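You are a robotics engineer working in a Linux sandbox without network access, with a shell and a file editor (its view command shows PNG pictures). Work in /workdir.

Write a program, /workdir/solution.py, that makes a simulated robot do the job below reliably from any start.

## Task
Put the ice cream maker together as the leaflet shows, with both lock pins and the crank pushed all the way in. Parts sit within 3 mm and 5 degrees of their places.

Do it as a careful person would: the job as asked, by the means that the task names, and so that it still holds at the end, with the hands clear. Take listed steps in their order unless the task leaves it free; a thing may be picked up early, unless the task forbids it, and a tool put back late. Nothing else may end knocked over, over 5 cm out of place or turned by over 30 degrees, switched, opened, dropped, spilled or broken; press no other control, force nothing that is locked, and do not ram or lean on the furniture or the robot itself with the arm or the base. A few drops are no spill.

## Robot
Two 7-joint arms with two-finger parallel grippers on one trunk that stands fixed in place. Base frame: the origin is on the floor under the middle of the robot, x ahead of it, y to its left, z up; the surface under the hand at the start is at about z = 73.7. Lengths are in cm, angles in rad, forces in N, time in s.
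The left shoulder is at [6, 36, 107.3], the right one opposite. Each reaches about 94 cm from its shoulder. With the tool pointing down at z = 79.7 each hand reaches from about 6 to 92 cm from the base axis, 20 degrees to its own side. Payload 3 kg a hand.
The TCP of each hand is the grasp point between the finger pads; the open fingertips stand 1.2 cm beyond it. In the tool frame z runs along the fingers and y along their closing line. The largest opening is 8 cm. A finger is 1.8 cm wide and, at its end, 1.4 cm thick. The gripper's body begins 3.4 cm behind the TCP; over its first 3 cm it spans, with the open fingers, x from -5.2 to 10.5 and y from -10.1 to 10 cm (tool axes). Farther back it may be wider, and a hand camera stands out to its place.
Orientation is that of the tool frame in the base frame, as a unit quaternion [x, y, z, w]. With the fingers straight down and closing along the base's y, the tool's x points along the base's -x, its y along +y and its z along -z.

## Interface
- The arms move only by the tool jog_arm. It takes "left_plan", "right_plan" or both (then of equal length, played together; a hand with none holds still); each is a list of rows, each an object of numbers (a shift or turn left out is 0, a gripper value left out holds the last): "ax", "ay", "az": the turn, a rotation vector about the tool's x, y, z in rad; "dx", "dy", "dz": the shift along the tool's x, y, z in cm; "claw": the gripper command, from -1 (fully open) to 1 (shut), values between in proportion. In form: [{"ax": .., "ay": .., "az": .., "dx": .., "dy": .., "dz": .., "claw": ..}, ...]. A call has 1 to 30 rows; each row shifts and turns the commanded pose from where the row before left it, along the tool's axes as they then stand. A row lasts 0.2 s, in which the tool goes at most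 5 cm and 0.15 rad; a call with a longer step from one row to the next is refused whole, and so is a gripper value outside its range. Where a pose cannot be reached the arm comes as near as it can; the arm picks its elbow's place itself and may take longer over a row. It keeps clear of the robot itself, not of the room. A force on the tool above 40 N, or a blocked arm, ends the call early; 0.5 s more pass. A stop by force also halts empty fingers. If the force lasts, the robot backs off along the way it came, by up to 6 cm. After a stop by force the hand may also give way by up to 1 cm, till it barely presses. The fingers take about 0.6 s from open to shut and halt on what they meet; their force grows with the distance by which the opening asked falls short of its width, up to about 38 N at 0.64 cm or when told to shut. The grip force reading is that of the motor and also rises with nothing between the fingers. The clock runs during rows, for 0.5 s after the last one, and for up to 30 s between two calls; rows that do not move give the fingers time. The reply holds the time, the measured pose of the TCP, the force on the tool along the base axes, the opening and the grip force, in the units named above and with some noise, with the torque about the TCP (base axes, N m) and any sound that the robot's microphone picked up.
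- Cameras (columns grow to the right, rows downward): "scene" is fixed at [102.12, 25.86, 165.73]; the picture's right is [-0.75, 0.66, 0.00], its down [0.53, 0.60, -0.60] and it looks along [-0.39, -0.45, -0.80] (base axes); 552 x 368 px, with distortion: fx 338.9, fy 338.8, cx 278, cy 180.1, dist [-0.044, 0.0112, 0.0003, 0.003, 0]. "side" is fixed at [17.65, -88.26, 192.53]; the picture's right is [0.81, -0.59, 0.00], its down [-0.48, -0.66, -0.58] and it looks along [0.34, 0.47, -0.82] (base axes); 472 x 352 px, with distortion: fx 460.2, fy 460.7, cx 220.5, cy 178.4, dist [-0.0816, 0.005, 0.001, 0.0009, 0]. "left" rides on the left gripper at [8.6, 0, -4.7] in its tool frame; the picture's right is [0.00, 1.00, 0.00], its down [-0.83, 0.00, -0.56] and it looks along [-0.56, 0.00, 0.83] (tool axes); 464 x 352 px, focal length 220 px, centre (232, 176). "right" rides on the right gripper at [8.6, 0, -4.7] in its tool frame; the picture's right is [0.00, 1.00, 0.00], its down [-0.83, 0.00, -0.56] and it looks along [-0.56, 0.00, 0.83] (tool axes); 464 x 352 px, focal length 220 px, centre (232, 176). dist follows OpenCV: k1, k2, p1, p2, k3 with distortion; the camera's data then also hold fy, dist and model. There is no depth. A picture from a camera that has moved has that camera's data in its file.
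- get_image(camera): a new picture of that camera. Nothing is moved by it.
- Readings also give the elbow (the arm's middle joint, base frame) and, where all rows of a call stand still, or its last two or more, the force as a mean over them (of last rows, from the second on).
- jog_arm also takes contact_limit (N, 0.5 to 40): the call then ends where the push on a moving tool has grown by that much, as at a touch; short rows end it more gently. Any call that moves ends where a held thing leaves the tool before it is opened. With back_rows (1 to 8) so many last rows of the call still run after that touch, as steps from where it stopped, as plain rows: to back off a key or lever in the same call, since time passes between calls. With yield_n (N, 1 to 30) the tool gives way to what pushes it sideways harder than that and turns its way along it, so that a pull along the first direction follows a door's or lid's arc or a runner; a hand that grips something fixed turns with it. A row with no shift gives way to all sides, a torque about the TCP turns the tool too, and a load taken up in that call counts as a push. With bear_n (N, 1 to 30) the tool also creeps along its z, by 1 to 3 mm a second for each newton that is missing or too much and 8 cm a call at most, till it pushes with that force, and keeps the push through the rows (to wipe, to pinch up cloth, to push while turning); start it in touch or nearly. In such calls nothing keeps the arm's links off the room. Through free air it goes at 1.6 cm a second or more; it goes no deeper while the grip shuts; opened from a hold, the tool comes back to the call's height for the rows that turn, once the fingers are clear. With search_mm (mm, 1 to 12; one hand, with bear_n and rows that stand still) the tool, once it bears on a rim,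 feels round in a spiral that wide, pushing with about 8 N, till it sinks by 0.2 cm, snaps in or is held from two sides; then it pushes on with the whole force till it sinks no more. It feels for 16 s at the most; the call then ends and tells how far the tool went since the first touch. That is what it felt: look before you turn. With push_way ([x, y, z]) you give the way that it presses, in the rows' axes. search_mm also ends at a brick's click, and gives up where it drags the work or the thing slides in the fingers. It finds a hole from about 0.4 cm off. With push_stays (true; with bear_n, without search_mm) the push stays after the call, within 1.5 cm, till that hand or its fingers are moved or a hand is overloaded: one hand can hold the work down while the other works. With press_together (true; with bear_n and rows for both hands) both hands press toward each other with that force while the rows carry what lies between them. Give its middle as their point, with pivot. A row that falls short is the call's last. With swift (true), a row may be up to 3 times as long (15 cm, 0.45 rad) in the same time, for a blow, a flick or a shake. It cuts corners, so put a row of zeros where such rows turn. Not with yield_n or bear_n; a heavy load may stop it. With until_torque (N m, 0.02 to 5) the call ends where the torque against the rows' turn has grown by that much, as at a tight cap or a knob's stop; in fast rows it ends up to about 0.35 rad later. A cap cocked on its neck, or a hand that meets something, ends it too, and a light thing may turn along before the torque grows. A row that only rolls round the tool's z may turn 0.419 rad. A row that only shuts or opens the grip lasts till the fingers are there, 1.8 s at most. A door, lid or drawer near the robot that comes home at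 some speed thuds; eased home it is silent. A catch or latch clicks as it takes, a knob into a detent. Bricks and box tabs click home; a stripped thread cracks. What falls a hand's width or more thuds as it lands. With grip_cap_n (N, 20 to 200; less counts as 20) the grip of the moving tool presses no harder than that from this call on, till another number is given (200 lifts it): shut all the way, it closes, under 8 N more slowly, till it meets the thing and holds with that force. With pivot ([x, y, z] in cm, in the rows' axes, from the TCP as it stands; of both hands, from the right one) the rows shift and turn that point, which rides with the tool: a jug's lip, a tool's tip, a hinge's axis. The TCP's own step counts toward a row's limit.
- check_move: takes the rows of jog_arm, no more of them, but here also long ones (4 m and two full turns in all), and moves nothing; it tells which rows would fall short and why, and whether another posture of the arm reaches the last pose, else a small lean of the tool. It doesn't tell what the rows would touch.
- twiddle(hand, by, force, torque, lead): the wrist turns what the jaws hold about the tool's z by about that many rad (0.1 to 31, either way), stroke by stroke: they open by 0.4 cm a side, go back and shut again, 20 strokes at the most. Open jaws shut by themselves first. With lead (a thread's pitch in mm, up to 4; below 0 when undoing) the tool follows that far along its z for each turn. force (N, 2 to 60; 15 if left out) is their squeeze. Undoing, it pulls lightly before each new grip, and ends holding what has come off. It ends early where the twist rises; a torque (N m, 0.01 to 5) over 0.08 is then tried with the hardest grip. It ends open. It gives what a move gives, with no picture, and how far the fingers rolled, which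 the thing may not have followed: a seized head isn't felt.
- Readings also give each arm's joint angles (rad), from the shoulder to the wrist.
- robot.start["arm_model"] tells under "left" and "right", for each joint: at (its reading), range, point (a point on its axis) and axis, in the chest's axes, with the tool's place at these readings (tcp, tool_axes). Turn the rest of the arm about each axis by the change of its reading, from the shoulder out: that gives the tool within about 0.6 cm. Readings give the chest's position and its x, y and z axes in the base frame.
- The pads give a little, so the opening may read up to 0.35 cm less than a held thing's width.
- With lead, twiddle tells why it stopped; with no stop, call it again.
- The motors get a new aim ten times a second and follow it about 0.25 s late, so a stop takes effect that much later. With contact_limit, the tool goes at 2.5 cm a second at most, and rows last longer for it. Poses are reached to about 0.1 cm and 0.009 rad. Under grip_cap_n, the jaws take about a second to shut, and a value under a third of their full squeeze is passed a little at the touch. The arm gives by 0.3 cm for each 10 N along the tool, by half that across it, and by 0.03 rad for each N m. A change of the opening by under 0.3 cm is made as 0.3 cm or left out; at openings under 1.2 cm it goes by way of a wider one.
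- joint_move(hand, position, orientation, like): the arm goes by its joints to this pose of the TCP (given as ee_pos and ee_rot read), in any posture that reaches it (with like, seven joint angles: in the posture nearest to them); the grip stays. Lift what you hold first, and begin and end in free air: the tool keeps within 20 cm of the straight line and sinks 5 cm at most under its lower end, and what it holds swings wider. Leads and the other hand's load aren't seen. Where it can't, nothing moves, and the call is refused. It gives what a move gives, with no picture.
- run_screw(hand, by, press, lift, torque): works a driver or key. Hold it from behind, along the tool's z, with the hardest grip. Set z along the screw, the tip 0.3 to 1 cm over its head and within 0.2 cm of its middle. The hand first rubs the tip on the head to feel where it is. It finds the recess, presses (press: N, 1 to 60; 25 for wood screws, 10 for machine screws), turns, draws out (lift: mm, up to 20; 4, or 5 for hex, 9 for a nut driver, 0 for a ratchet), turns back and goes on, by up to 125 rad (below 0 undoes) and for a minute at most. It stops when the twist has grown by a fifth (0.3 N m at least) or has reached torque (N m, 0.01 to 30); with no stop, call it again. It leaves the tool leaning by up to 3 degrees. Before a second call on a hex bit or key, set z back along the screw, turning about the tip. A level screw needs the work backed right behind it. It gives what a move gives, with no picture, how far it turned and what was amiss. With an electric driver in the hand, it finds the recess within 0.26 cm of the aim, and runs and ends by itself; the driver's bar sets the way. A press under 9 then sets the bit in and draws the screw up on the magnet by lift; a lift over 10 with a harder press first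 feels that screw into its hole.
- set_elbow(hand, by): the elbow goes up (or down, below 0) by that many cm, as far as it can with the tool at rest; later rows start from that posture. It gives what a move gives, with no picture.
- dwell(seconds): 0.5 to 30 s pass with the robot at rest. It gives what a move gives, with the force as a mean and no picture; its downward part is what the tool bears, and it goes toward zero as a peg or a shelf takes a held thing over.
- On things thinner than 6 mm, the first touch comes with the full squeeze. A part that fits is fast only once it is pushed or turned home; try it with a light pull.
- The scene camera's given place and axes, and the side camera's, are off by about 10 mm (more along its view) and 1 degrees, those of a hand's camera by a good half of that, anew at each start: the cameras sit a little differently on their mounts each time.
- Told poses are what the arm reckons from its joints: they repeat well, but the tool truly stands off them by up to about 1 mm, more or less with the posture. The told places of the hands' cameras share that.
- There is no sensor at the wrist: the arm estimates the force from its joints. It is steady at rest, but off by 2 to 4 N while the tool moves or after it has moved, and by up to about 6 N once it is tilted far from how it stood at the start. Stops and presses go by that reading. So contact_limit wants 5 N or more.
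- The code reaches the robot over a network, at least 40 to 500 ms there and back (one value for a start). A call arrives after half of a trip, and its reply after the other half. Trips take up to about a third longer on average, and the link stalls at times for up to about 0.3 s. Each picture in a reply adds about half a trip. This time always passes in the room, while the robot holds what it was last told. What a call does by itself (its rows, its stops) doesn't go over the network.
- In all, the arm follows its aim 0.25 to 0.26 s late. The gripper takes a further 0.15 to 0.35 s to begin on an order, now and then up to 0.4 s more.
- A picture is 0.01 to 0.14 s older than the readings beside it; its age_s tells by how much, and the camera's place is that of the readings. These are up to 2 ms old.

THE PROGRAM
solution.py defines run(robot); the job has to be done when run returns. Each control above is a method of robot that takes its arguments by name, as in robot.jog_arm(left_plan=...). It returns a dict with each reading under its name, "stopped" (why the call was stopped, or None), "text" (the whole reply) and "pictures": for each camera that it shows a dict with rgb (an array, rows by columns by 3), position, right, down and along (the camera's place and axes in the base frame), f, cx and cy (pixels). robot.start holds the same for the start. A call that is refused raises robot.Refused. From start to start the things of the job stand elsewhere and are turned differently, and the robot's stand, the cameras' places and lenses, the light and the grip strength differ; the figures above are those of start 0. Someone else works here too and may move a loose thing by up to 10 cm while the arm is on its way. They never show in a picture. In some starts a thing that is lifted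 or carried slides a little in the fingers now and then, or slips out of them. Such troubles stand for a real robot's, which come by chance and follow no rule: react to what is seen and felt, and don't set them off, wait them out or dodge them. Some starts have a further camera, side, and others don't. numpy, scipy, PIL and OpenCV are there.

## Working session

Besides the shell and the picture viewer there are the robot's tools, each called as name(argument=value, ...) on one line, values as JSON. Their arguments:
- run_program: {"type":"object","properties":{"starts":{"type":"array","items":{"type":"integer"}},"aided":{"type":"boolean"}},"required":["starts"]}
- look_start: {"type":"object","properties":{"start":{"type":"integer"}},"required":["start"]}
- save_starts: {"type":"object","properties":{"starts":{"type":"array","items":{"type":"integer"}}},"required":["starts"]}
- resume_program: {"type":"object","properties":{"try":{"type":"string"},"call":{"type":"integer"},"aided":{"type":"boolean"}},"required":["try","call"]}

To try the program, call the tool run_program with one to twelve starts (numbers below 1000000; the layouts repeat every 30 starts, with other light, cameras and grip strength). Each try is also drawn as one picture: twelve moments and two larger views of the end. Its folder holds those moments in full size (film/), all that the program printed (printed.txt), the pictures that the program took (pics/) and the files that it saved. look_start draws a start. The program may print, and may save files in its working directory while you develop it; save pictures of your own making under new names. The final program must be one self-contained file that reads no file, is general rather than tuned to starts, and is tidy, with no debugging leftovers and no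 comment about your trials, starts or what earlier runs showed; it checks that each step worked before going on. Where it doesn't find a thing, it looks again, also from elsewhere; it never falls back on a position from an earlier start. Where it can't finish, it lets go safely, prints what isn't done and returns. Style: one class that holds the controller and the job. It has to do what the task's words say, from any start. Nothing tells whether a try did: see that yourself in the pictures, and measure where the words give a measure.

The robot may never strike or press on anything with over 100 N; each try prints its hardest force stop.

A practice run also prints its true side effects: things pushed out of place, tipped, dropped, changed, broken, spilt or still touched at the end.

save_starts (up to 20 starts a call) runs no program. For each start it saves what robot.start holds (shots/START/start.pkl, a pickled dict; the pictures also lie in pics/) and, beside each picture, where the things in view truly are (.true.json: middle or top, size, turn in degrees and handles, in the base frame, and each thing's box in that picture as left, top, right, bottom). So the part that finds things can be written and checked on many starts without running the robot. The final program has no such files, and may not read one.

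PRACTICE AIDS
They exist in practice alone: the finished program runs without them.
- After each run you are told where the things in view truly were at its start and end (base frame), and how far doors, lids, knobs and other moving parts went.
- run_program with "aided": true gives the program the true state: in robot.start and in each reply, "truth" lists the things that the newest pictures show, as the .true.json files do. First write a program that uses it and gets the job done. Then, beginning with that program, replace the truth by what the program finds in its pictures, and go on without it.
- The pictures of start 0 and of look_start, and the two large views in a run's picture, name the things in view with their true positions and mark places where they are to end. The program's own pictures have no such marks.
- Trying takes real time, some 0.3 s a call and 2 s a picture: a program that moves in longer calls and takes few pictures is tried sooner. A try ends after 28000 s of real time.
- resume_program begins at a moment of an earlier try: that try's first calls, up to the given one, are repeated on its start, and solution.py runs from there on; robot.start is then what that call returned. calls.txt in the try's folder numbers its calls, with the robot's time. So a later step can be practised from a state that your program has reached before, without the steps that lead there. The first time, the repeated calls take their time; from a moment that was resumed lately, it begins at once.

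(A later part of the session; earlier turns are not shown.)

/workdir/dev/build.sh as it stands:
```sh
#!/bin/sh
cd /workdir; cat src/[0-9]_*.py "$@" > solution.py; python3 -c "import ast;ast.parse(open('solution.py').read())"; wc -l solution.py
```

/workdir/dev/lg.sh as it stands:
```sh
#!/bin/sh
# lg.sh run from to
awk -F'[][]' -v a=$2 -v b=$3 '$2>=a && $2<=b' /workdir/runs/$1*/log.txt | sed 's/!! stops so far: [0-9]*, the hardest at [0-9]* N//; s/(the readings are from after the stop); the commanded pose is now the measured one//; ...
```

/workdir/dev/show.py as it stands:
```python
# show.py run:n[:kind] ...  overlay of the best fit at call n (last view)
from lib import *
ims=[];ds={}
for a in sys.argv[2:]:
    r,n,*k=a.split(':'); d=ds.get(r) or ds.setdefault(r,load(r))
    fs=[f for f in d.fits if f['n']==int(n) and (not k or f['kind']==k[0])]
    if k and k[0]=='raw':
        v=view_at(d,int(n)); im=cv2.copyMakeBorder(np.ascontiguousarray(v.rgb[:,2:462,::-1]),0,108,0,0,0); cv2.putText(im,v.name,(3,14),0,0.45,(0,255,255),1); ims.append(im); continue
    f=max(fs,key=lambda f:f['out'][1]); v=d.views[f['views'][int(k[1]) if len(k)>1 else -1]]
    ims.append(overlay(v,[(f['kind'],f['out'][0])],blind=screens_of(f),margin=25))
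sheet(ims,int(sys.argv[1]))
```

```bash
cd /workdir && sh dev/build.sh dev/hooks.py && python3 -c "import solution" && ls runs | tail -30; du -sh runs
```

```text
1372 solution.py
011_start138
011_start140
011_start147
012_start126
012_start149
012_start152
012_start155
013_start149
014_start126
014_start149
014_start151
014_start152
014_start153
014_start154
014_start155
014_start157
014_start158
014_start159
014_start160
014_start162
015_start180
015_start181
015_start182
015_start183
015_start184
015_start185
015_start186
015_start187
015_start188
015_start189
1.5G	runs
```

run_program(starts=[181,182,183,184,185,186,188,200], aided=true)

```text
start 181: the program ran to its end; ended at 890 s after 490 calls; force stops 0; side effects: none; picture: runs/016_start181/film.png
truly, at the start (base frame, cm): ice cream tub middle [81.3, 16.5, 80.9], turned -102.0 degrees; cream can middle [61.5, 46.9, 79.3], turned -76.0 degrees; dasher middle [64.1, 34.6, 81.0], turned -76.0 degrees; can cover middle [73.0, 50.0, 75.2], turned 125.0 degrees; drive gear middle [78.2, 38.2, 74.5], turned -76.0 degrees; gear frame middle [90.8, -12.5, 76.8], turned -71.0 degrees; lock pin middle [71.8, -9.9, 74.7], turned -71.0 degrees; lock pin middle [73.7, -15.6, 74.7], turned -71.0 degrees; hand crank middle [79.8, -18.6, 74.9], turned -71.0 degrees; gear tray middle [82.7, -15.2, 74.1], turned -71.0 degrees; can tray middle [69.8, 42.8, 74.7], turned -76.0 degrees
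truly, at the end (base frame, cm): ice cream tub middle [66.6, 13.3, 80.9], turned -53.0 degrees; cream can middle [66.6, 13.5, 79.9], turned -98.0 degrees; dasher middle [66.6, 13.4, 82.0], turned -143.0 degrees; can cover middle [66.5, 13.4, 85.8], turned 129.0 degrees; drive gear middle [66.6, 13.2, 87.6], turned -68.0 degrees; gear frame middle [66.6, 13.4, 89.0], turned -53.0 degrees; lock pin middle [70.8, 6.4, 87.3], turned -53.0 degrees; lock pin middle [60.9, 19.3, 87.3], turned -53.0 degrees; hand crank middle [72.3, 5.8, 86.6], turned -52.0 degrees
[326] pin 2: the pin 2 missed its hole
cpu 119 pics 130 done 8

start 182: the program ran to its end; ended at 855 s after 386 calls; force stops 0; side effects: none; picture: runs/016_start182/film.png
truly, at the start (base frame, cm): ice cream tub middle [76.1, -14.1, 81.8], turned -180.0 degrees; cream can middle [72.7, 19.9, 80.2], turned 171.0 degrees; dasher middle [72.0, 8.3, 81.9], turned -108.0 degrees; can cover middle [89.5, 15.3, 76.1], turned -108.0 degrees; drive gear middle [85.8, 3.9, 75.4], turned -108.0 degrees; gear frame middle [73.7, -48.9, 77.7], turned 63.0 degrees; lock pin middle [57.6, -34.0, 75.6], turned -104.0 degrees; lock pin middle [56.2, -39.8, 75.6], turned -104.0 degrees; hand crank middle [59.7, -45.6, 75.8], turned -104.0 degrees; can tray middle [81.1, 12.2, 75.6], turned -108.0 degrees; gear tray middle [64.0, -44.3, 75.0], turned -104.0 degrees
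truly, at the end (base frame, cm): ice cream tub middle [63.5, -7.4, 81.8], turned -38.0 degrees; cream can middle [63.6, -7.4, 80.8], turned -162.0 degrees; dasher middle [63.6, -7.4, 82.9], turned -128.0 degrees; can cover middle [63.6, -7.3, 86.7], turned 124.0 degrees; drive gear middle [63.5, -7.4, 88.5], turned -56.0 degrees; gear frame middle [63.5, -7.4, 89.9], turned -38.0 degrees; lock pin middle [69.3, -13.1, 88.2], turned -38.0 degrees; lock pin middle [56.5, -3.2, 88.2], turned -37.0 degrees; hand crank middle [71.0, -13.2, 87.5], turned -37.0 degrees
cpu 100 pics 105 done 8

start 183: the program ran to its end; ended at 554 s after 248 calls; force stops 0; side effects: none; picture: runs/016_start183/film.png
truly, at the start (base frame, cm): ice cream tub middle [79.1, -10.1, 82.1], turned 63.0 degrees; cream can middle [77.7, 28.5, 80.5], turned -97.0 degrees; dasher middle [75.6, 16.2, 82.2], turned -97.0 degrees; can cover middle [88.2, 25.0, 76.4], turned 173.0 degrees; drive gear middle [90.0, 14.4, 75.7], turned -97.0 degrees; gear frame middle [76.6, -48.8, 77.8], turned 94.0 degrees; lock pin middle [64.4, -27.2, 75.9], turned -104.0 degrees; lock pin middle [63.0, -33.0, 75.9], turned -104.0 degrees; hand crank middle [66.5, -38.9, 76.1], turned -104.0 degrees; can tray middle [83.9, 21.7, 76.0], turned -97.0 degrees
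truly, at the end (base frame, cm): ice cream tub middle [67.3, -5.1, 82.1], turned -29.0 degrees; cream can middle [67.4, -5.1, 81.1], turned -95.0 degrees; dasher middle [75.6, 16.2, 82.2], turned -97.0 degrees; can cover middle [88.2, 25.0, 76.4], turned 173.0 degrees; drive gear middle [90.0, 14.4, 75.7], turned -97.0 degrees; gear frame middle [76.6, -48.8, 77.8], turned 94.0 degrees; lock pin middle [64.4, -27.2, 75.9], turned -104.0 degrees; lock pin middle [63.0, -33.0, 75.9], turned -104.0 degrees; hand crank middle [66.5, -38.9, 76.1], turned -104.0 degrees
[106] can: the can slipped out of the fingers
[133] can: the can is nowhere to be seen
[161] can: the can is nowhere to be seen
[189] can: the can is nowhere to be seen
[217] can: the can is nowhere to be seen
[245] can: the can is nowhere to be seen
[247] Stopped: the can could not be fitted. Not done: can, dasher, cover, gear, frame, pin 1, pin 2, crank
cpu 121 pics 94 done 0

start 184: the program ran to its end; ended at 854 s after 381 calls; force stops 0; side effects: none; picture: runs/016_start184/film.png
truly, at the start (base frame, cm): ice cream tub middle [81.5, 12.7, 80.9], turned -9.0 degrees; cream can middle [70.2, 49.3, 79.3], turned 122.0 degrees; dasher middle [70.0, 38.2, 81.0], turned -106.0 degrees; can cover middle [82.8, 46.7, 75.1], turned 65.0 degrees; drive gear middle [84.0, 34.2, 74.5], turned -106.0 degrees; gear frame middle [86.0, -21.6, 76.8], turned -116.0 degrees; lock pin middle [69.1, -7.7, 74.7], turned -97.0 degrees; lock pin middle [68.4, -13.6, 74.7], turned -97.0 degrees; hand crank middle [72.7, -19.0, 74.9], turned -97.0 degrees; gear tray middle [76.8, -17.1, 74.0], turned -97.0 degrees
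truly, at the end (base frame, cm): ice cream tub middle [66.7, 13.5, 80.9], turned -45.0 degrees; cream can middle [66.6, 13.3, 79.9], turned 113.0 degrees; dasher middle [66.7, 13.3, 82.0], turned -134.0 degrees; can cover middle [66.6, 13.3, 85.7], turned -50.0 degrees; drive gear middle [66.6, 13.4, 87.6], turned 148.0 degrees; gear frame middle [66.6, 13.5, 89.0], turned -45.0 degrees; lock pin middle [71.7, 7.1, 87.3], turned -45.0 degrees; lock pin middle [60.3, 18.5, 87.3], turned -44.0 degrees; hand crank middle [73.3, 6.8, 86.6], turned -45.0 degrees
cpu 100 pics 103 done 8

start 185: the program ran to its end; ended at 882 s after 404 calls; force stops 0; side effects: none; picture: runs/016_start185/film.png
truly, at the start (base frame, cm): ice cream tub middle [70.5, 29.1, 81.0], turned -88.0 degrees; cream can middle [47.6, 65.5, 79.4], turned -23.0 degrees; dasher middle [53.3, 52.9, 81.1], turned -77.0 degrees; can cover middle [64.0, 68.2, 75.2], turned 102.0 degrees; drive gear middle [67.4, 56.1, 74.6], turned -77.0 degrees; gear frame middle [82.8, 0.9, 76.9], turned -85.0 degrees; lock pin middle [64.9, 7.7, 74.8], turned -85.0 degrees; lock pin middle [65.5, 1.8, 74.8], turned -85.0 degrees; hand crank middle [70.7, -2.6, 75.0], turned -85.0 degrees; gear tray middle [74.3, 0.1, 74.1], turned -85.0 degrees; can tray middle [59.2, 60.9, 74.8], turned -77.0 degrees
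truly, at the end (base frame, cm): ice cream tub middle [58.8, 27.9, 81.0], turned -53.0 degrees; cream can middle [58.9, 28.0, 80.0], turned -73.0 degrees; dasher middle [58.9, 27.9, 82.1], turned -53.0 degrees; can cover middle [58.9, 27.9, 85.8], turned 104.0 degrees; drive gear middle [58.9, 27.8, 87.7], turned -90.0 degrees; gear frame middle [58.8, 28.0, 89.1], turned -53.0 degrees; lock pin middle [62.9, 20.9, 87.3], turned -53.0 degrees; lock pin middle [53.2, 33.8, 87.3], turned -53.0 degrees; hand crank middle [64.5, 20.4, 86.7], turned -52.0 degrees
cpu 106 pics 109 done 8

start 186: the program ran to its end; ended at 676 s after 380 calls; force stops 0; side effects: none; picture: runs/016_start186/film.png
truly, at the start (base frame, cm): ice cream tub middle [76.8, 13.8, 81.3], turned -116.0 degrees; cream can middle [63.6, 43.9, 79.7], turned 123.0 degrees; dasher middle [67.2, 34.9, 81.4], turned -70.0 degrees; can cover middle [72.9, 51.7, 75.6], turned -77.0 degrees; drive gear middle [80.8, 39.9, 74.9], turned -70.0 degrees; gear frame middle [83.5, -23.1, 77.2], turned 71.0 degrees; lock pin middle [66.7, -11.1, 75.1], turned -92.0 degrees; lock pin middle [66.4, -17.1, 75.1], turned -92.0 degrees; hand crank middle [71.1, -22.1, 75.3], turned -92.0 degrees; gear tray middle [75.0, -19.9, 74.5], turned -92.0 degrees; can tray middle [72.0, 43.6, 75.1], turned -70.0 degrees
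truly, at the end (base frame, cm): ice cream tub middle [62.8, 10.2, 81.3], turned -54.0 degrees; cream can middle [62.8, 10.2, 80.3], turned 128.0 degrees; dasher middle [62.9, 10.2, 82.4], turned -54.0 degrees; can cover middle [62.8, 10.2, 86.2], turned -40.0 degrees; drive gear middle [62.9, 10.2, 88.0], turned -60.0 degrees; gear frame middle [62.8, 10.3, 89.4], turned -54.0 degrees; lock pin middle [66.8, 3.2, 87.7], turned -55.0 degrees; lock pin middle [57.4, 16.3, 87.7], turned -53.0 degrees; hand crank middle [68.3, 2.6, 87.0], turned -54.0 degrees
cpu 103 pics 105 done 8

start 188: the program ran to its end; ended at 974 s after 503 calls; force stops 0; side effects: none; picture: runs/016_start188/film.png
truly, at the start (base frame, cm): ice cream tub middle [77.0, 20.2, 82.6], turned 69.0 degrees; cream can middle [63.7, 57.5, 81.0], turned -97.0 degrees; dasher middle [61.6, 45.1, 82.7], turned -97.0 degrees; can cover middle [80.0, 55.4, 76.8], turned 31.0 degrees; drive gear middle [76.0, 43.3, 76.2], turned -97.0 degrees; gear frame middle [83.3, -11.9, 78.5], turned -92.0 degrees; lock pin middle [66.4, -2.9, 76.4], turned -92.0 degrees; lock pin middle [66.2, -8.9, 76.4], turned -92.0 degrees; hand crank middle [70.9, -13.8, 76.6], turned -92.0 degrees; gear tray middle [74.8, -11.6, 75.7], turned -92.0 degrees
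truly, at the end (base frame, cm): ice cream tub middle [61.4, 17.5, 82.6], turned -72.0 degrees; cream can middle [61.3, 17.6, 81.6], turned -110.0 degrees; dasher middle [61.3, 17.6, 83.7], turned -162.0 degrees; can cover middle [61.3, 17.6, 87.4], turned -38.0 degrees; drive gear middle [61.4, 17.5, 89.3], turned -79.0 degrees; gear frame middle [61.4, 17.6, 90.7], turned -72.0 degrees; lock pin middle [63.0, 9.6, 89.0], turned -72.0 degrees; lock pin middle [58.0, 25.0, 89.0], turned 103.0 degrees; hand crank middle [64.1, 8.5, 88.3], turned -72.0 degrees
[58] can: the tub is no longer where it was
[333] pin 2: the right arm did not get where it should
[364] pin 2: the pin 2 is no longer where it was
[385] pin 2: the fingers did not get the pin 2
cpu 123 pics 140 done 8

start 200: the program ran to its end; ended at 585 s after 297 calls; force stops 0; side effects: none; picture: runs/016_start200/film.png
truly, at the start (base frame, cm): ice cream tub middle [83.5, 16.2, 81.8], turned 123.0 degrees; cream can middle [60.6, 46.8, 80.2], turned 68.0 degrees; dasher middle [70.5, 37.4, 81.9], turned -55.0 degrees; can cover middle [71.8, 56.0, 76.0], turned -137.0 degrees; drive gear middle [82.4, 45.7, 75.4], turned -55.0 degrees; gear frame middle [93.5, -16.2, 77.4], turned -81.0 degrees; lock pin middle [71.7, -7.7, 75.6], turned -71.0 degrees; lock pin middle [73.6, -13.4, 75.6], turned -71.0 degrees; hand crank middle [79.8, -16.3, 75.8], turned -71.0 degrees; can tray middle [73.0, 47.0, 75.6], turned -55.0 degrees; gear tray middle [82.7, -12.9, 74.9], turned -71.0 degrees
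truly, at the end (base frame, cm): ice cream tub middle [65.8, 15.0, 81.8], turned -61.0 degrees; cream can middle [65.8, 15.1, 80.8], turned 49.0 degrees; dasher middle [65.8, 15.1, 82.9], turned -48.0 degrees; can cover middle [65.8, 15.1, 86.6], turned -104.0 degrees; drive gear middle [65.9, 14.9, 88.5], turned -116.0 degrees; gear frame middle [93.5, -16.2, 77.4], turned -81.0 degrees; lock pin middle [71.7, -7.7, 75.6], turned -71.0 degrees; lock pin middle [73.6, -13.4, 75.6], turned -71.0 degrees; hand crank middle [79.8, -16.3, 75.8], turned -71.0 degrees
[244] frame: no hand can get at the frame
[255] frame: no hand can get at the frame
[266] frame: no hand can get at the frame
[277] frame: no hand can get at the frame
[284] frame: there is no hold to move the tub by
[295] frame: no hand can get at the frame
[297] Stopped: the frame could not be fitted. Not done: frame, pin 1, pin 2, crank
cpu 90 pics 90 done 4
```

```bash
cd /workdir && sh dev/lg.sh 016_start181 296 372 200 | grep -v 'travel>move'
```

```text
[296] . r pick>take_hold>set_fingers 1 t 529.1 [ 71.44 -17.55 96.2 ] F [0. 0. 0.] w 3.16 0.1 
[298] refit ok pin n=1 v=1 share 0.51 moved 0.04 err [-0.04 0.02 0.03] yaw 0.0 tilt 1.4/1
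[299] . r pick>take_hold>move 6 t 534.0 [ 70.42 -16.79 79.18] F [1. 1. 0.] w 3.16 0.0 
[300] refit ok pin n=1 v=1 share 0.45 moved 0.07 err [-0.05 -0.05 0. ] yaw -0.2 tilt 1.4/1
[301] . r pick>take_hold>settle>move 1 t 535.0 [ 70.44 -16.7 79.15] F [0. 1. 1.] w 3.16 0.0 
[302] . r pick>take_hold>settle 1 t 535.8 [ 70.3 -16.77 79.16] F [1. 0. 1.] w 3.16 0.1 
[303] . r pick>take_hold>settle 1 t 536.5 [ 70.42 -16.86 79.15] F [0. 0. 1.] w 3.16 0.0 
[304] . r pick>take_hold>feel 14 t 539.9 [ 71.4 -16.29 75.36] F [-1. -1. 3.] w 3.16 0.1 {'cl': 7} 
[305] . r pick>take_hold>set_fingers 1 t 541.1 [ 71.42 -16.22 75.35] F [0. 1. 4.] w 1.48 38.1 
[306] . r pick>move 5 t 542.7 [ 71.44 -16.3 78.2 ] F [ 1. -0. -0.] w 1.47 37.5 
[307] . r pick>move 8 t 544.9 [ 71.45 -16.31 96.2 ] F [-1. 1. 0.] w 1.47 38.1 
[308] held pin n=4 v=1 share 0.22 moved 0.13 err [-0.13 -0.14 0.03] yaw 1.8 tilt 0.4/7 inhand [-1.23 -0.05 0.91]
[312] . l push_in>brace>set_fingers 1 t 548.0 [ 38. 42. 111.27] F [-1. -1. 1.] w 0.0 29.2 
[315] refit ok framed tub n=1 v=1 share 0.37 moved 0.09 at [66.63 12.63 82.63]
[316] . l push_in>brace>move 3 t 558.1 [64.06 21.6 88.19] F [-3. -2. 1.] w 0.0 29.7 
[317] . l push_in>brace>settle>move 2 t 559.0 [63.36 20.86 88.13] F [-4. -0. -0.] w 0.0 29.4 
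[319] held pin n=4 v=1 share 0.35 moved 0.17 err [-0.1 -0.05 0.02] yaw 0.4 tilt 15.4/23 inhand [-1.29 -0.02 0.95]
[320] . r push_in>aim>move 3 t 566.8 [52.42 15.64 90.58] F [-0. 0. 1.] w 1.47 37.6 
[321] held pin n=4 v=1 share 0.39 moved 0.20 err [ 0.03 0.05 -0.05] yaw -0.1 tilt 15.4/23 inhand [-1.4 -0.03 1. ]
[321] refit ok framed tub n=1 v=2 share 0.33 moved 0.09 at [66.61 12.55 82.6 ]
[322] . r push_in>aim>move 4 t 568.7 [55.5 13.54 87.61] F [ 1. -1. 0.] w 1.47 37.7 
[323] held pin n=4 v=1 share 0.43 moved 0.03 err [0.06 0.01 0. ] yaw 0.1 tilt 15.6/23 inhand [-1.43 -0.02 1.01]
[324] . r push_in>aim>settle>move 1 t 569.6 [55.69 13.76 87.62] F [ 0. -1. -1.] w 1.47 37.9 
[325] . r push_in>feel 17 t 572.9 [56.38 14.45 87.51] F [-0. -1. -0.] w 1.47 38.4 {'cl': 16} Fo [-1. 0. 0.] [63.66, 21.28, 88.24] !! stopped in row 14 (right hand): the force on the tool changed by as
[326] . r push_in>move 6 t 574.7 [54.95 13.04 87.58] F [-0. 1. 0.] w 1.47 38.1 Fo [-1. 0. -1.] [63.66, 21.27, 88.24] 
[326] PRINT pin 2: the pin 2 missed its hole
[327] . l recover>move 7 t 576.7 [63.6 21.15 97. ] F [-4. -0. 0.] w 0.0 29.4 
[328] . r recover>move 7 t 578.7 [54.96 12.99 96.08] F [-0. -0. 0.] w 1.47 37.9 
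[333] refit ok framed tub n=1 v=2 share 0.42 moved 0.24 at [66.57 12.77 82.69]
[333] ATTEMPT pin 2 t=592.8
[334] . check_move ['right hand would fall short: row 5, 6, 7, 8, 9 (row 5: the arm would meet the other arm; short by 4.7 cm and 0.035 rad; another posture of the arm reaches the last pose)']
[335] . check_move ['right hand would fall short: row 4, 5, 6, 7, 8, 9 (row 4: the arm would meet the other arm; short by 0.4 cm and 0.0 rad; another posture of the arm reaches the last pose)']
[336] . check_move ['right hand would fall short: row 4, 5, 6, 7, 8, 9 (row 4: the arm would meet the other arm; short by 2.6 cm and 0.052 rad; another posture of the arm reaches the last pose)']
[337] . check_move ['right hand would fall short: row 4, 5, 6, 7, 8, 9 (row 4: the arm would meet the other arm; short by 4.2 cm and 0.105 rad; another posture of the arm reaches the last pose)']
[338] . check_move ['right hand would fall short: row 3, 4, 5, 6, 7, 8, 9 (row 3: the arm would meet the other arm; short by 0.8 cm and 0.035 rad; another posture of the arm reaches the last pose)']
[338] SETDOWN
[342] held pin n=4 v=1 share 0.31 moved 0.19 err [ 0.22 0. -0.11] yaw -0.2 tilt 0.9/9 inhand [-1.48 -0.02 1.02]
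[343] . r set_down>settle>move 1 t 605.9 [77.21 -8.13 80.27] F [-0. 0. 0.] w 1.47 38.7 
[344] . r set_down>feel 27 t 611.4 [77.22 -8.19 75.36] F [0. 0. 1.] w 1.47 37.8 {'cl': 7} !! stopped in row 24 (right hand): the force on the tool changed by as much as was asked; the commanded pose n
[344] release short 3.03
[345] . r set_down>release>set_fingers 1 t 612.5 [77.2 -8.27 75.35] F [0. 0. 0.] w 2.46 0.0 
[346] . r set_down>release>move 4 t 613.9 [76.2 -8.46 79.2 ] F [0. 1. 0.] w 2.46 0.0 
[350] refit ok framed tub n=1 v=2 share 0.46 moved 0.21 at [66.67 12.79 82.51]
[350] ATTEMPT pin 2 t=620.8
[354] refit ok pin n=1 v=2 share 0.48 moved 0.19 err [ 0.02 -0.01 0.07] yaw -0.3 tilt 1.0/1
[355] grip pin 2 right [ 0. -1.5 0.67] lean [ 5. -15. 0.] roll -48 strain 0.3
[356] . r pick>take_hold>set_fingers 1 t 632.4 [ 75.65 -11.52 96.27] F [-0. 1. 1.] w 3.16 0.0 
[358] refit ok pin n=1 v=1 share 0.52 moved 0.00 err [ 0.02 -0.01 0.06] yaw -0.3 tilt 1.0/1
[359] . r pick>take_hold>move 6 t 636.9 [76.26 -8.66 79.24] F [-0. 0. 2.] w 3.16 0.1 
[360] refit ok pin n=1 v=1 share 0.48 moved 0.05 err [ 0.02 -0.04 0.03] yaw -0.8 tilt 1.0/1
[361] . r pick>take_hold>settle>move 1 t 637.9 [76.25 -8.59 79.16] F [-0. 0. 1.] w 3.16 0.1 
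[362] . r pick>take_hold>settle 1 t 638.6 [76.14 -8.63 79.25] F [0. 0. 1.] w 3.16 0.1 
[363] . r pick>take_hold>feel 14 t 642.0 [77.2 -8.3 75.37] F [-0. 0. 1.] w 3.16 0.2 {'cl': 7} 
[364] . r pick>take_hold>set_fingers 1 t 643.2 [77.21 -8.31 75.36] F [ 0. -1. 3.] w 1.47 37.9 
[365] . r pick>move 5 t 644.8 [77.22 -8.25 78.3 ] F [0. 0. 0.] w 1.47 38.0 
[366] . r pick>move 8 t 647.0 [77.17 -8.23 96.21] F [-0. 0. 1.] w 1.47 38.2 
[367] held pin n=4 v=1 share 0.31 moved 0.10 err [ 0.1 -0.04 0.01] yaw -0.8 tilt 0.9/14 inhand [-1.39 -0. 1.03]
[371] . l push_in>brace>set_fingers 1 t 650.7 [ 38.07 42.04 111.35] F [-1. 0. 0.] w 0.0 29.4 
```

```bash
cd /workdir && sh dev/lg.sh 016_start188 312 445 200 | grep -v 'travel>move'
```

```text
[312] grip pin 2 right [ 0. -1.5 0.72] lean [ -0. -21. 0.] roll -71 strain 0.6
[313] . r pick>take_hold>set_fingers 1 t 598.3 [ 64.34 -11.01 97.87] F [-0. 1. -0.] w 3.2 0.0 
[315] refit ok pin n=1 v=1 share 0.52 moved 0.05 err [0.02 0.07 0. ] yaw 1.4 tilt 1.4/3
[316] . r pick>take_hold>move 6 t 604.6 [62.47 -8.7 80.72] F [-1. -1. 1.] w 3.2 0.0 
[317] refit ok pin n=1 v=1 share 0.50 moved 0.06 err [ 0.01 0. -0.02] yaw 0.9 tilt 1.4/3
[318] . r pick>take_hold>settle>move 1 t 606.1 [62.44 -8.88 80.76] F [-1. -1. 1.] w 3.2 0.1 
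[319] . r pick>take_hold>feel 14 t 609.6 [63.87 -8.96 77.03] F [-3. -2. 2.] w 3.2 0.0 {'cl': 7} 
[320] . r pick>take_hold>set_fingers 1 t 611.1 [63.87 -8.95 77.03] F [-2. -1. 1.] w 1.44 32.7 
[321] . r pick>move 5 t 612.8 [63.84 -8.98 79.96] F [-2. -1. -2.] w 1.44 32.6 
[322] . r pick>move 8 t 615.1 [63.98 -8.98 97.98] F [-1. -1. -1.] w 1.44 32.7 
[323] held pin n=4 v=1 share 0.35 moved 0.15 err [ 0.02 -0.01 -0.05] yaw -1.3 tilt 1.1/4 inhand [-1.3 0. 1.18]
[327] . l push_in>brace>set_fingers 1 t 619.0 [ 38.02 42.08 113.05] F [-1. 1. -0.] w 0.0 23.8 
[329] refit ok framed tub n=1 v=1 share 0.43 moved 0.09 at [61.21 17.4 84.25]
[330] . l push_in>brace>move 3 t 625.3 [62.36 26.78 89.76] F [ 1. 1. -1.] w 0.0 23.4 
[331] . l push_in>brace>settle>move 2 t 626.4 [61.45 26.53 89.75] F [ 1. 2. -1.] w 0.0 23.8 
[332] . l push_in>brace>settle 1 t 627.2 [61.39 26.42 89.74] F [ 1. 1. -1.] w 0.0 23.5 
[333] PRINT pin 2: the right arm did not get where it should
[334] . l recover>move 8 t 635.6 [ 61.42 26.45 100.28] F [ 2. 1. -3.] w 0.0 23.0 
[335] . r recover>move 1 t 636.5 [52.67 17.12 97.97] F [-2. -2. -0.] w 1.44 33.1 
[340] refit ok framed tub n=1 v=2 share 0.49 moved 0.17 at [61.15 17.38 84.41]
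[340] ATTEMPT pin 2 t=650.4
[341] . check_move ['right hand would fall short: row 5, 6, 7, 8, 9 (row 5: the arm would meet the other arm; short by 5.3 cm and 0.035 rad; no clear posture reaches the last pose from here; it does w
[342] . check_move ['right hand would fall short: row 4, 5, 6, 7, 8, 9 (row 4: the arm would meet the other arm; short by 2.3 cm and 0.017 rad; another posture of the arm reaches the last pose)']
[342] SETDOWN
[346] held pin n=4 v=1 share 0.46 moved 0.16 err [ 0.09 -0.19 -0.15] yaw -1.1 tilt 0.5/4 inhand [-1.35 -0. 1.23]
[347] . r set_down>settle>move 1 t 664.4 [ 65.17 -11.56 82.06] F [-1. -1. -0.] w 1.44 32.9 
[348] . r set_down>feel 27 t 669.1 [ 65.3 -11.52 77.91] F [-1. -1. 0.] w 1.44 32.8 {'cl': 7} !! stopped in row 20 (right hand): the force on the tool changed by as much as was asked; the commanded pos
[348] release short 3.86
[349] . r set_down>release>set_fingers 1 t 670.2 [ 65.28 -11.63 77.9 ] F [-1. -1. 0.] w 2.46 0.1 
[350] . r set_down>release>move 4 t 671.7 [ 64.02 -10.89 81.65] F [-1. -1. -2.] w 2.46 0.1 
[354] refit ok framed tub n=1 v=2 share 0.50 moved 0.30 at [61.25 17.35 84.13]
[354] ATTEMPT pin 2 t=679.8
[358] refit ok pin n=1 v=2 share 0.42 moved 0.33 err [-0.25 -0.12 0.66] yaw 0.0 tilt 0.6/34
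[359] grip pin 2 right [ 0. -1.5 0.72] lean [-10. -18. 0.] roll -98 strain 0.9
[360] . r pick>take_hold>set_fingers 1 t 692.5 [ 65.53 -14.75 97.88] F [ 0. 0. -0.] w 3.16 0.1 
[362] refit ok pin n=1 v=1 share 0.48 moved 0.30 err [-0.41 0.13 0.65] yaw -0.9 tilt 0.6/34
[363] . r pick>take_hold>move 6 t 699.6 [ 64.11 -10.35 81.42] F [ 0. -1. -0.] w 3.16 0.1 
[364] refit FAIL pin n=1 v=1 share 0.22 moved 0.52 err [-0.81 0.46 0.61] yaw -0.1 tilt 0.7/34
[364] PRINT pin 2: the pin 2 is no longer where it was
[365] . l recover>move 1 t 701.1 [ 38.08 42.12 112.93] F [-0. 1. 1.] w 0.0 23.6 
[366] . r recover>move 13 t 704.4 [ 63.97 -10.4 97.84] F [ 0. 0. -1.] w 3.16 0.1 
[370] refit ok framed tub n=1 v=2 share 0.48 moved 0.05 at [61.21 17.35 84.1 ]
[370] ATTEMPT pin 2 t=711.6
[374] refit ok pin n=1 v=2 share 0.45 moved 0.32 err [-0.27 -0.07 0.44] yaw -1.3 tilt 1.0/34
[375] grip pin 2 right [ 0. -1.5 0.72] lean [-11. -18. 0.] roll -99 strain 1.0
[376] . r pick>take_hold>set_fingers 1 t 723.7 [ 65.23 -14.27 97.89] F [-1. -1. -1.] w 3.16 0.0 
[378] refit ok pin n=1 v=1 share 0.51 moved 0.11 err [-0.3 0.03 0.44] yaw -1.8 tilt 1.0/34
[379] . r pick>take_hold>move 6 t 731.0 [ 64.18 -10.46 81.2 ] F [-1. -1. 0.] w 3.16 0.0 
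[380] refit ok pin n=1 v=1 share 0.29 moved 0.43 err [-0.68 0.22 0.39] yaw -1.3 tilt 1.0/34
[381] . r pick>take_hold>settle>move 1 t 732.2 [ 63.73 -10.18 81.25] F [-0. -1. -1.] w 3.16 0.1 
[382] . r pick>take_hold>feel 14 t 735.7 [ 64.79 -10.86 77.93] F [-1. -2. -0.] w 3.16 0.1 {'cl': 7} !! stopped in row 14 (right hand): the force on the tool changed by as much as was asked; the comman
[383] . r pick>take_hold>move 1 t 736.6 [ 64.79 -10.85 78.05] F [-0. -2. -1.] w 3.16 0.0 
[384] . r pick>take_hold>set_fingers 1 t 737.9 [ 64.79 -10.85 78.07] F [-0. -2. -0.] w 0.0 25.4 
[385] . r pick>take_hold>set_fingers 1 t 739.2 [ 64.79 -10.85 78.07] F [-0. -2. -1.] w 3.2 0.1 
[385] PRINT pin 2: the fingers did not get the pin 2
[386] . l recover>move 1 t 740.1 [ 38.08 42.12 112.93] F [-0. 0. 0.] w 0.0 23.3 
[387] . r recover>move 15 t 743.9 [ 64.83 -10.93 97.88] F [ 0. -1. -1.] w 3.2 0.0 
[391] refit ok framed tub n=1 v=2 share 0.49 moved 0.03 at [61.24 17.36 84.09]
[391] ATTEMPT pin 2 t=751.1
[395] refit FAIL pin n=1 v=2 share 0.07 moved 0.46 err [-0.2 1.39 0.35] yaw 173.3 tilt 0.9/95
[395] refit ok pin n=4 v=2 share 0.47 moved 0.13 err [-0.04 0.03 -0.13] yaw 178.3 tilt 0.4/95
[399] refit ok pin n=1 v=2 share 0.47 moved 0.06 err [-0.03 0.04 -0.18] yaw 177.9 tilt 0.8/95
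[400] grip pin 2 right [ 0. -1.5 0.72] lean [ -9. -19. 0.] roll -94 strain 0.9
[401] . r pick>take_hold>set_fingers 1 t 770.6 [ 64.44 -16.11 97.89] F [ 1. -0. -0.] w 3.2 0.1 
[403] refit ok pin n=1 v=1 share 0.56 moved 0.09 err [ 0.03 -0.02 -0.17] yaw 178.4 tilt 0.8/95
[404] . r pick>take_hold>move 6 t 777.7 [ 63.46 -12.24 80.71] F [-1. -1. 0.] w 3.2 0.0 
[405] refit ok pin n=1 v=1 share 0.57 moved 0.11 err [ 0.1 -0.09 -0.15] yaw 178.8 tilt 0.8/95
[406] . r pick>take_hold>settle>move 1 t 779.0 [ 63.53 -12.34 80.59] F [-1. -1. -0.] w 3.2 0.1 
[407] . r pick>take_hold>settle 1 t 779.8 [ 63.56 -12.4 80.7 ] F [-1. -1. -0.] w 3.2 0.0 
[408] . r pick>take_hold>feel 14 t 783.3 [ 64.87 -12.98 77.03] F [-2. -2. 2.] w 3.2 0.1 {'cl': 7} 
[409] . r pick>take_hold>set_fingers 1 t 784.8 [ 64.87 -12.99 77.03] F [-1. -2. 2.] w 1.48 33.2 
[410] . r pick>move 5 t 786.5 [ 64.85 -12.95 79.88] F [-0. -2. -2.] w 1.48 33.3 
[411] . r pick>move 8 t 788.8 [ 64.78 -12.97 98.13] F [-0. -2. -1.] w 1.48 33.2 
[412] held pin n=4 v=1 share 0.44 moved 0.06 err [ 0.07 -0.14 -0.12] yaw 178.8 tilt 0.5/101 inhand [-1.12 0.01 1.13]
[416] . l push_in>brace>set_fingers 1 t 792.5 [ 38.08 42.12 112.93] F [-0. 0. -0.] w 0.0 23.8 
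[419] refit ok framed tub n=1 v=1 share 0.52 moved 0.25 at [61.24 17.43 84.34]
[420] . l push_in>brace>move 3 t 804.1 [62.35 26.84 89.94] F [0. 1. 1.] w 0.0 23.6 
[421] . l push_in>brace>settle>move 2 t 805.2 [61.46 26.41 89.85] F [1. 1. 0.] w 0.0 23.2 
[424] held pin n=4 v=1 share 0.39 moved 0.09 err [ 0.18 0.05 -0.12] yaw 165.6 tilt 1.5/101 inhand [-1.1 0.02 1.22]
[425] . r push_in>aim>move 3 t 815.0 [49.48 25.84 93.51] F [-0. -0. -1.] w 1.48 33.0 
[426] held pin n=4 v=1 share 0.45 moved 0.19 err [ 0.15 0.06 -0.13] yaw 173.2 tilt 0.8/101 inhand [-1.1 0.02 1.23]
[426] refit ok framed tub n=1 v=2 share 0.41 moved 0.22 at [61.14 17.3 84.19]
[427] . r push_in>aim>move 5 t 817.5 [51.49 22.31 89.41] F [-1. -2. -0.] w 1.48 33.9 
[428] held pin n=4 v=1 share 0.52 moved 0.03 err [ 0.13 0. -0.09] yaw 177.1 tilt 0.4/101 inhand [-1.08 0.01 1.22]
[429] . r push_in>aim>settle>move 1 t 818.8 [51.83 22.36 89.4 ] F [-1. -2. -1.] w 1.48 33.5 
[430] . r push_in>aim>settle 1 t 819.7 [51.75 22.52 89.4 ] F [-1. -2. -1.] w 1.48 32.6 
[431] . r push_in>aim>settle 1 t 820.5 [51.75 22.39 89.48] F [-0. -2. -1.] w 1.48 32.7 
[432] . r push_in>feel 17 t 824.6 [53.42 23.13 89.51] F [-6. -3. 2.] w 1.48 33.0 {'cl': 16} Fo [ 3. 2. -1.] [61.47, 26.39, 89.82] 
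[433] . r push_in>push_home>feel 8 t 826.9 [55.18 23.8 89.52] F [-8. -4. 2.] w 1.48 33.2 {'cl': 24} Fo [ 4. 2. -0.] [61.54, 26.43, 89.87] 
[434] . r push_in>push_home>feel 26 t 829.9 [55.81 24.23 89.54] F [-1. -2. 0.] w 1.48 32.9 {'cl': 12} Fo [ 3. 2. -1.] [61.84, 26.59, 89.97] !! stopped in row 11 (right hand): the force on the tool cha
[435] . r push_in>push_home>move 1 t 830.8 [55.81 24.23 89.54] F [-0. -2. 0.] w 1.48 33.3 Fo [ 3. 2. -1.] [61.84, 26.59, 89.97] 
[436] . l push_in>unbrace>move 4 t 832.2 [63.2 27.13 89.95] F [0. 1. 0.] w 0.0 23.4 Fo [-0. -2. 0.] [55.81, 24.23, 89.54] 
[436] release short -0.71
[437] . r push_in>release>set_fingers 1 t 833.5 [55.81 24.23 89.54] F [-0. -2. 0.] w 2.5 0.1 Fo [ 0. 1. -0.] [63.18, 27.14, 89.95] 
[438] . r push_in>release>move 5 t 835.2 [53.48 23.36 93.25] F [ 0. -1. 0.] w 2.5 0.1 Fo [ 0. 1. -0.] [63.18, 27.13, 89.94] 
[444] refit ok framed tub n=1 v=2 share 0.49 moved 0.40 at [61.32 17.66 84.12]
[444] refit ok pin n=4 v=2 share 0.57 moved 0.15 err [ 0.04 0. -0.19] yaw -168.6 tilt 0.8/101
[444] INSPECT pin 2 True [0.04 0.15 0.44] [ 0.07 -0.04 0.13]
[444] ATTEMPT crank t=852.1
```

```bash
cd /workdir && sh dev/lg.sh 016_start188 332 334 400; sh dev/lg.sh 016_start188 40 100 200 | grep -v ' \. '; export OMP_NUM_THREADS=1; cd dev; python3 show.py 3 016_start188:342:raw 016_start188:358:pin 016_start188:362:pin 016_start181:319:raw "016_start181:321:framed tub:0" "016_start181:321:framed tub:1"
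```

```text
[332] . l push_in>brace>settle 1 t 627.2 [61.39 26.42 89.74] F [ 1. 1. -1.] w 0.0 23.5 
[333] . r push_in>aim>travel>move 30 t 633.3 [52.65 17.16 97.97] F [-2. -2. -0.] w 1.44 32.4 !! right hand out of reach, approached as far as the arm can: row 27 (row 27: the arm would meet the other arm; short by 0.9 cm and 0.0 rad)
[333] PRINT pin 2: the right arm did not get where it should
[334] . l recover>move 8 t 635.6 [ 61.42 26.45 100.28] F [ 2. 1. -3.] w 0.0 23.0 
[48] refit FAIL tub n=1 v=2 share 0.29 moved 0.73 err [0.1 0.36 0.22] yaw -2.9 tilt 1.7/0
[48] refit ok tub n=6 v=2 share 0.39 moved 0.16 err [ 0.16 0.14 -0.01] yaw 179.3 tilt 0.0/0
[52] refit ok tub n=1 v=2 share 0.40 moved 0.27 err [-0.08 0.03 0.03] yaw -0.1 tilt 0.0/0
[52] SLIDE [60.72 19.13] -62 -> [60.72 17.63] -70 [0.4 0. 0. 0. 0. 1.6 0.5 0.5 1.7 0. 0.6 0.6 1.4 0. 0.5 0.5 0.6 0. ]
[56] refit ok tub n=1 v=1 share 0.36 moved 0.05 err [-0.1 0.02 0.07] yaw -0.4 tilt 0.0/0
[58] refit FAIL tub n=1 v=1 share 0.10 moved 0.15 err [-1.92 5.68 0.07] yaw -0.9 tilt 0.0/0
[58] PRINT can: the tub is no longer where it was
[64] refit FAIL tub n=1 v=2 share 0.03 moved 0.24 err [-1.88 5.62 0.14] yaw -0.6 tilt 0.0/0
[64] refit ok tub n=6 v=2 share 0.41 moved 0.06 err [ 0.25 0.16 -0.09] yaw 179.5 tilt 0.0/0
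[68] refit ok tub n=1 v=2 share 0.42 moved 0.32 err [-0.02 0.04 0.03] yaw -0.0 tilt 0.0/0
[68] ATTEMPT can t=175.0
[68] SLIDE [62.68 13.34] -62 -> [61.18 17.84] -70 [0.4 0. 0. 0. 0. 2.1 0.5 0.5 1.7 0. 0.7 0.6 1.4 0. 0.5 0.5 0.6 0. ]
[72] refit ok tub n=1 v=1 share 0.36 moved 0.07 err [-0.03 -0. 0.09] yaw -0.3 tilt 0.0/0
[74] refit ok tub n=1 v=1 share 0.47 moved 0.09 err [-0.02 0.09 0.07] yaw 0.8 tilt 0.0/0
[85] refit ok tub n=1 v=2 share 0.43 moved 0.40 err [0.01 0.06 0.01] yaw 0.0 tilt 0.5/0
[89] refit ok can n=1 v=2 share 0.70 moved 0.15 err [-0.1 -0.03 0.15] yaw 97.8 tilt 0.2/0
[90] grip can left [-3.33 -1.92 10.1 ] lean [ 0. -0. 0.] roll -34 strain 0.0
[93] refit ok can n=1 v=1 share 0.70 moved 0.04 err [-0.09 0.02 0.16] yaw 97.8 tilt 0.2/0
[95] refit ok can n=1 v=1 share 0.54 moved 0.03 err [-0.08 0. 0.14] yaw 98.2 tilt 0.3/0
```

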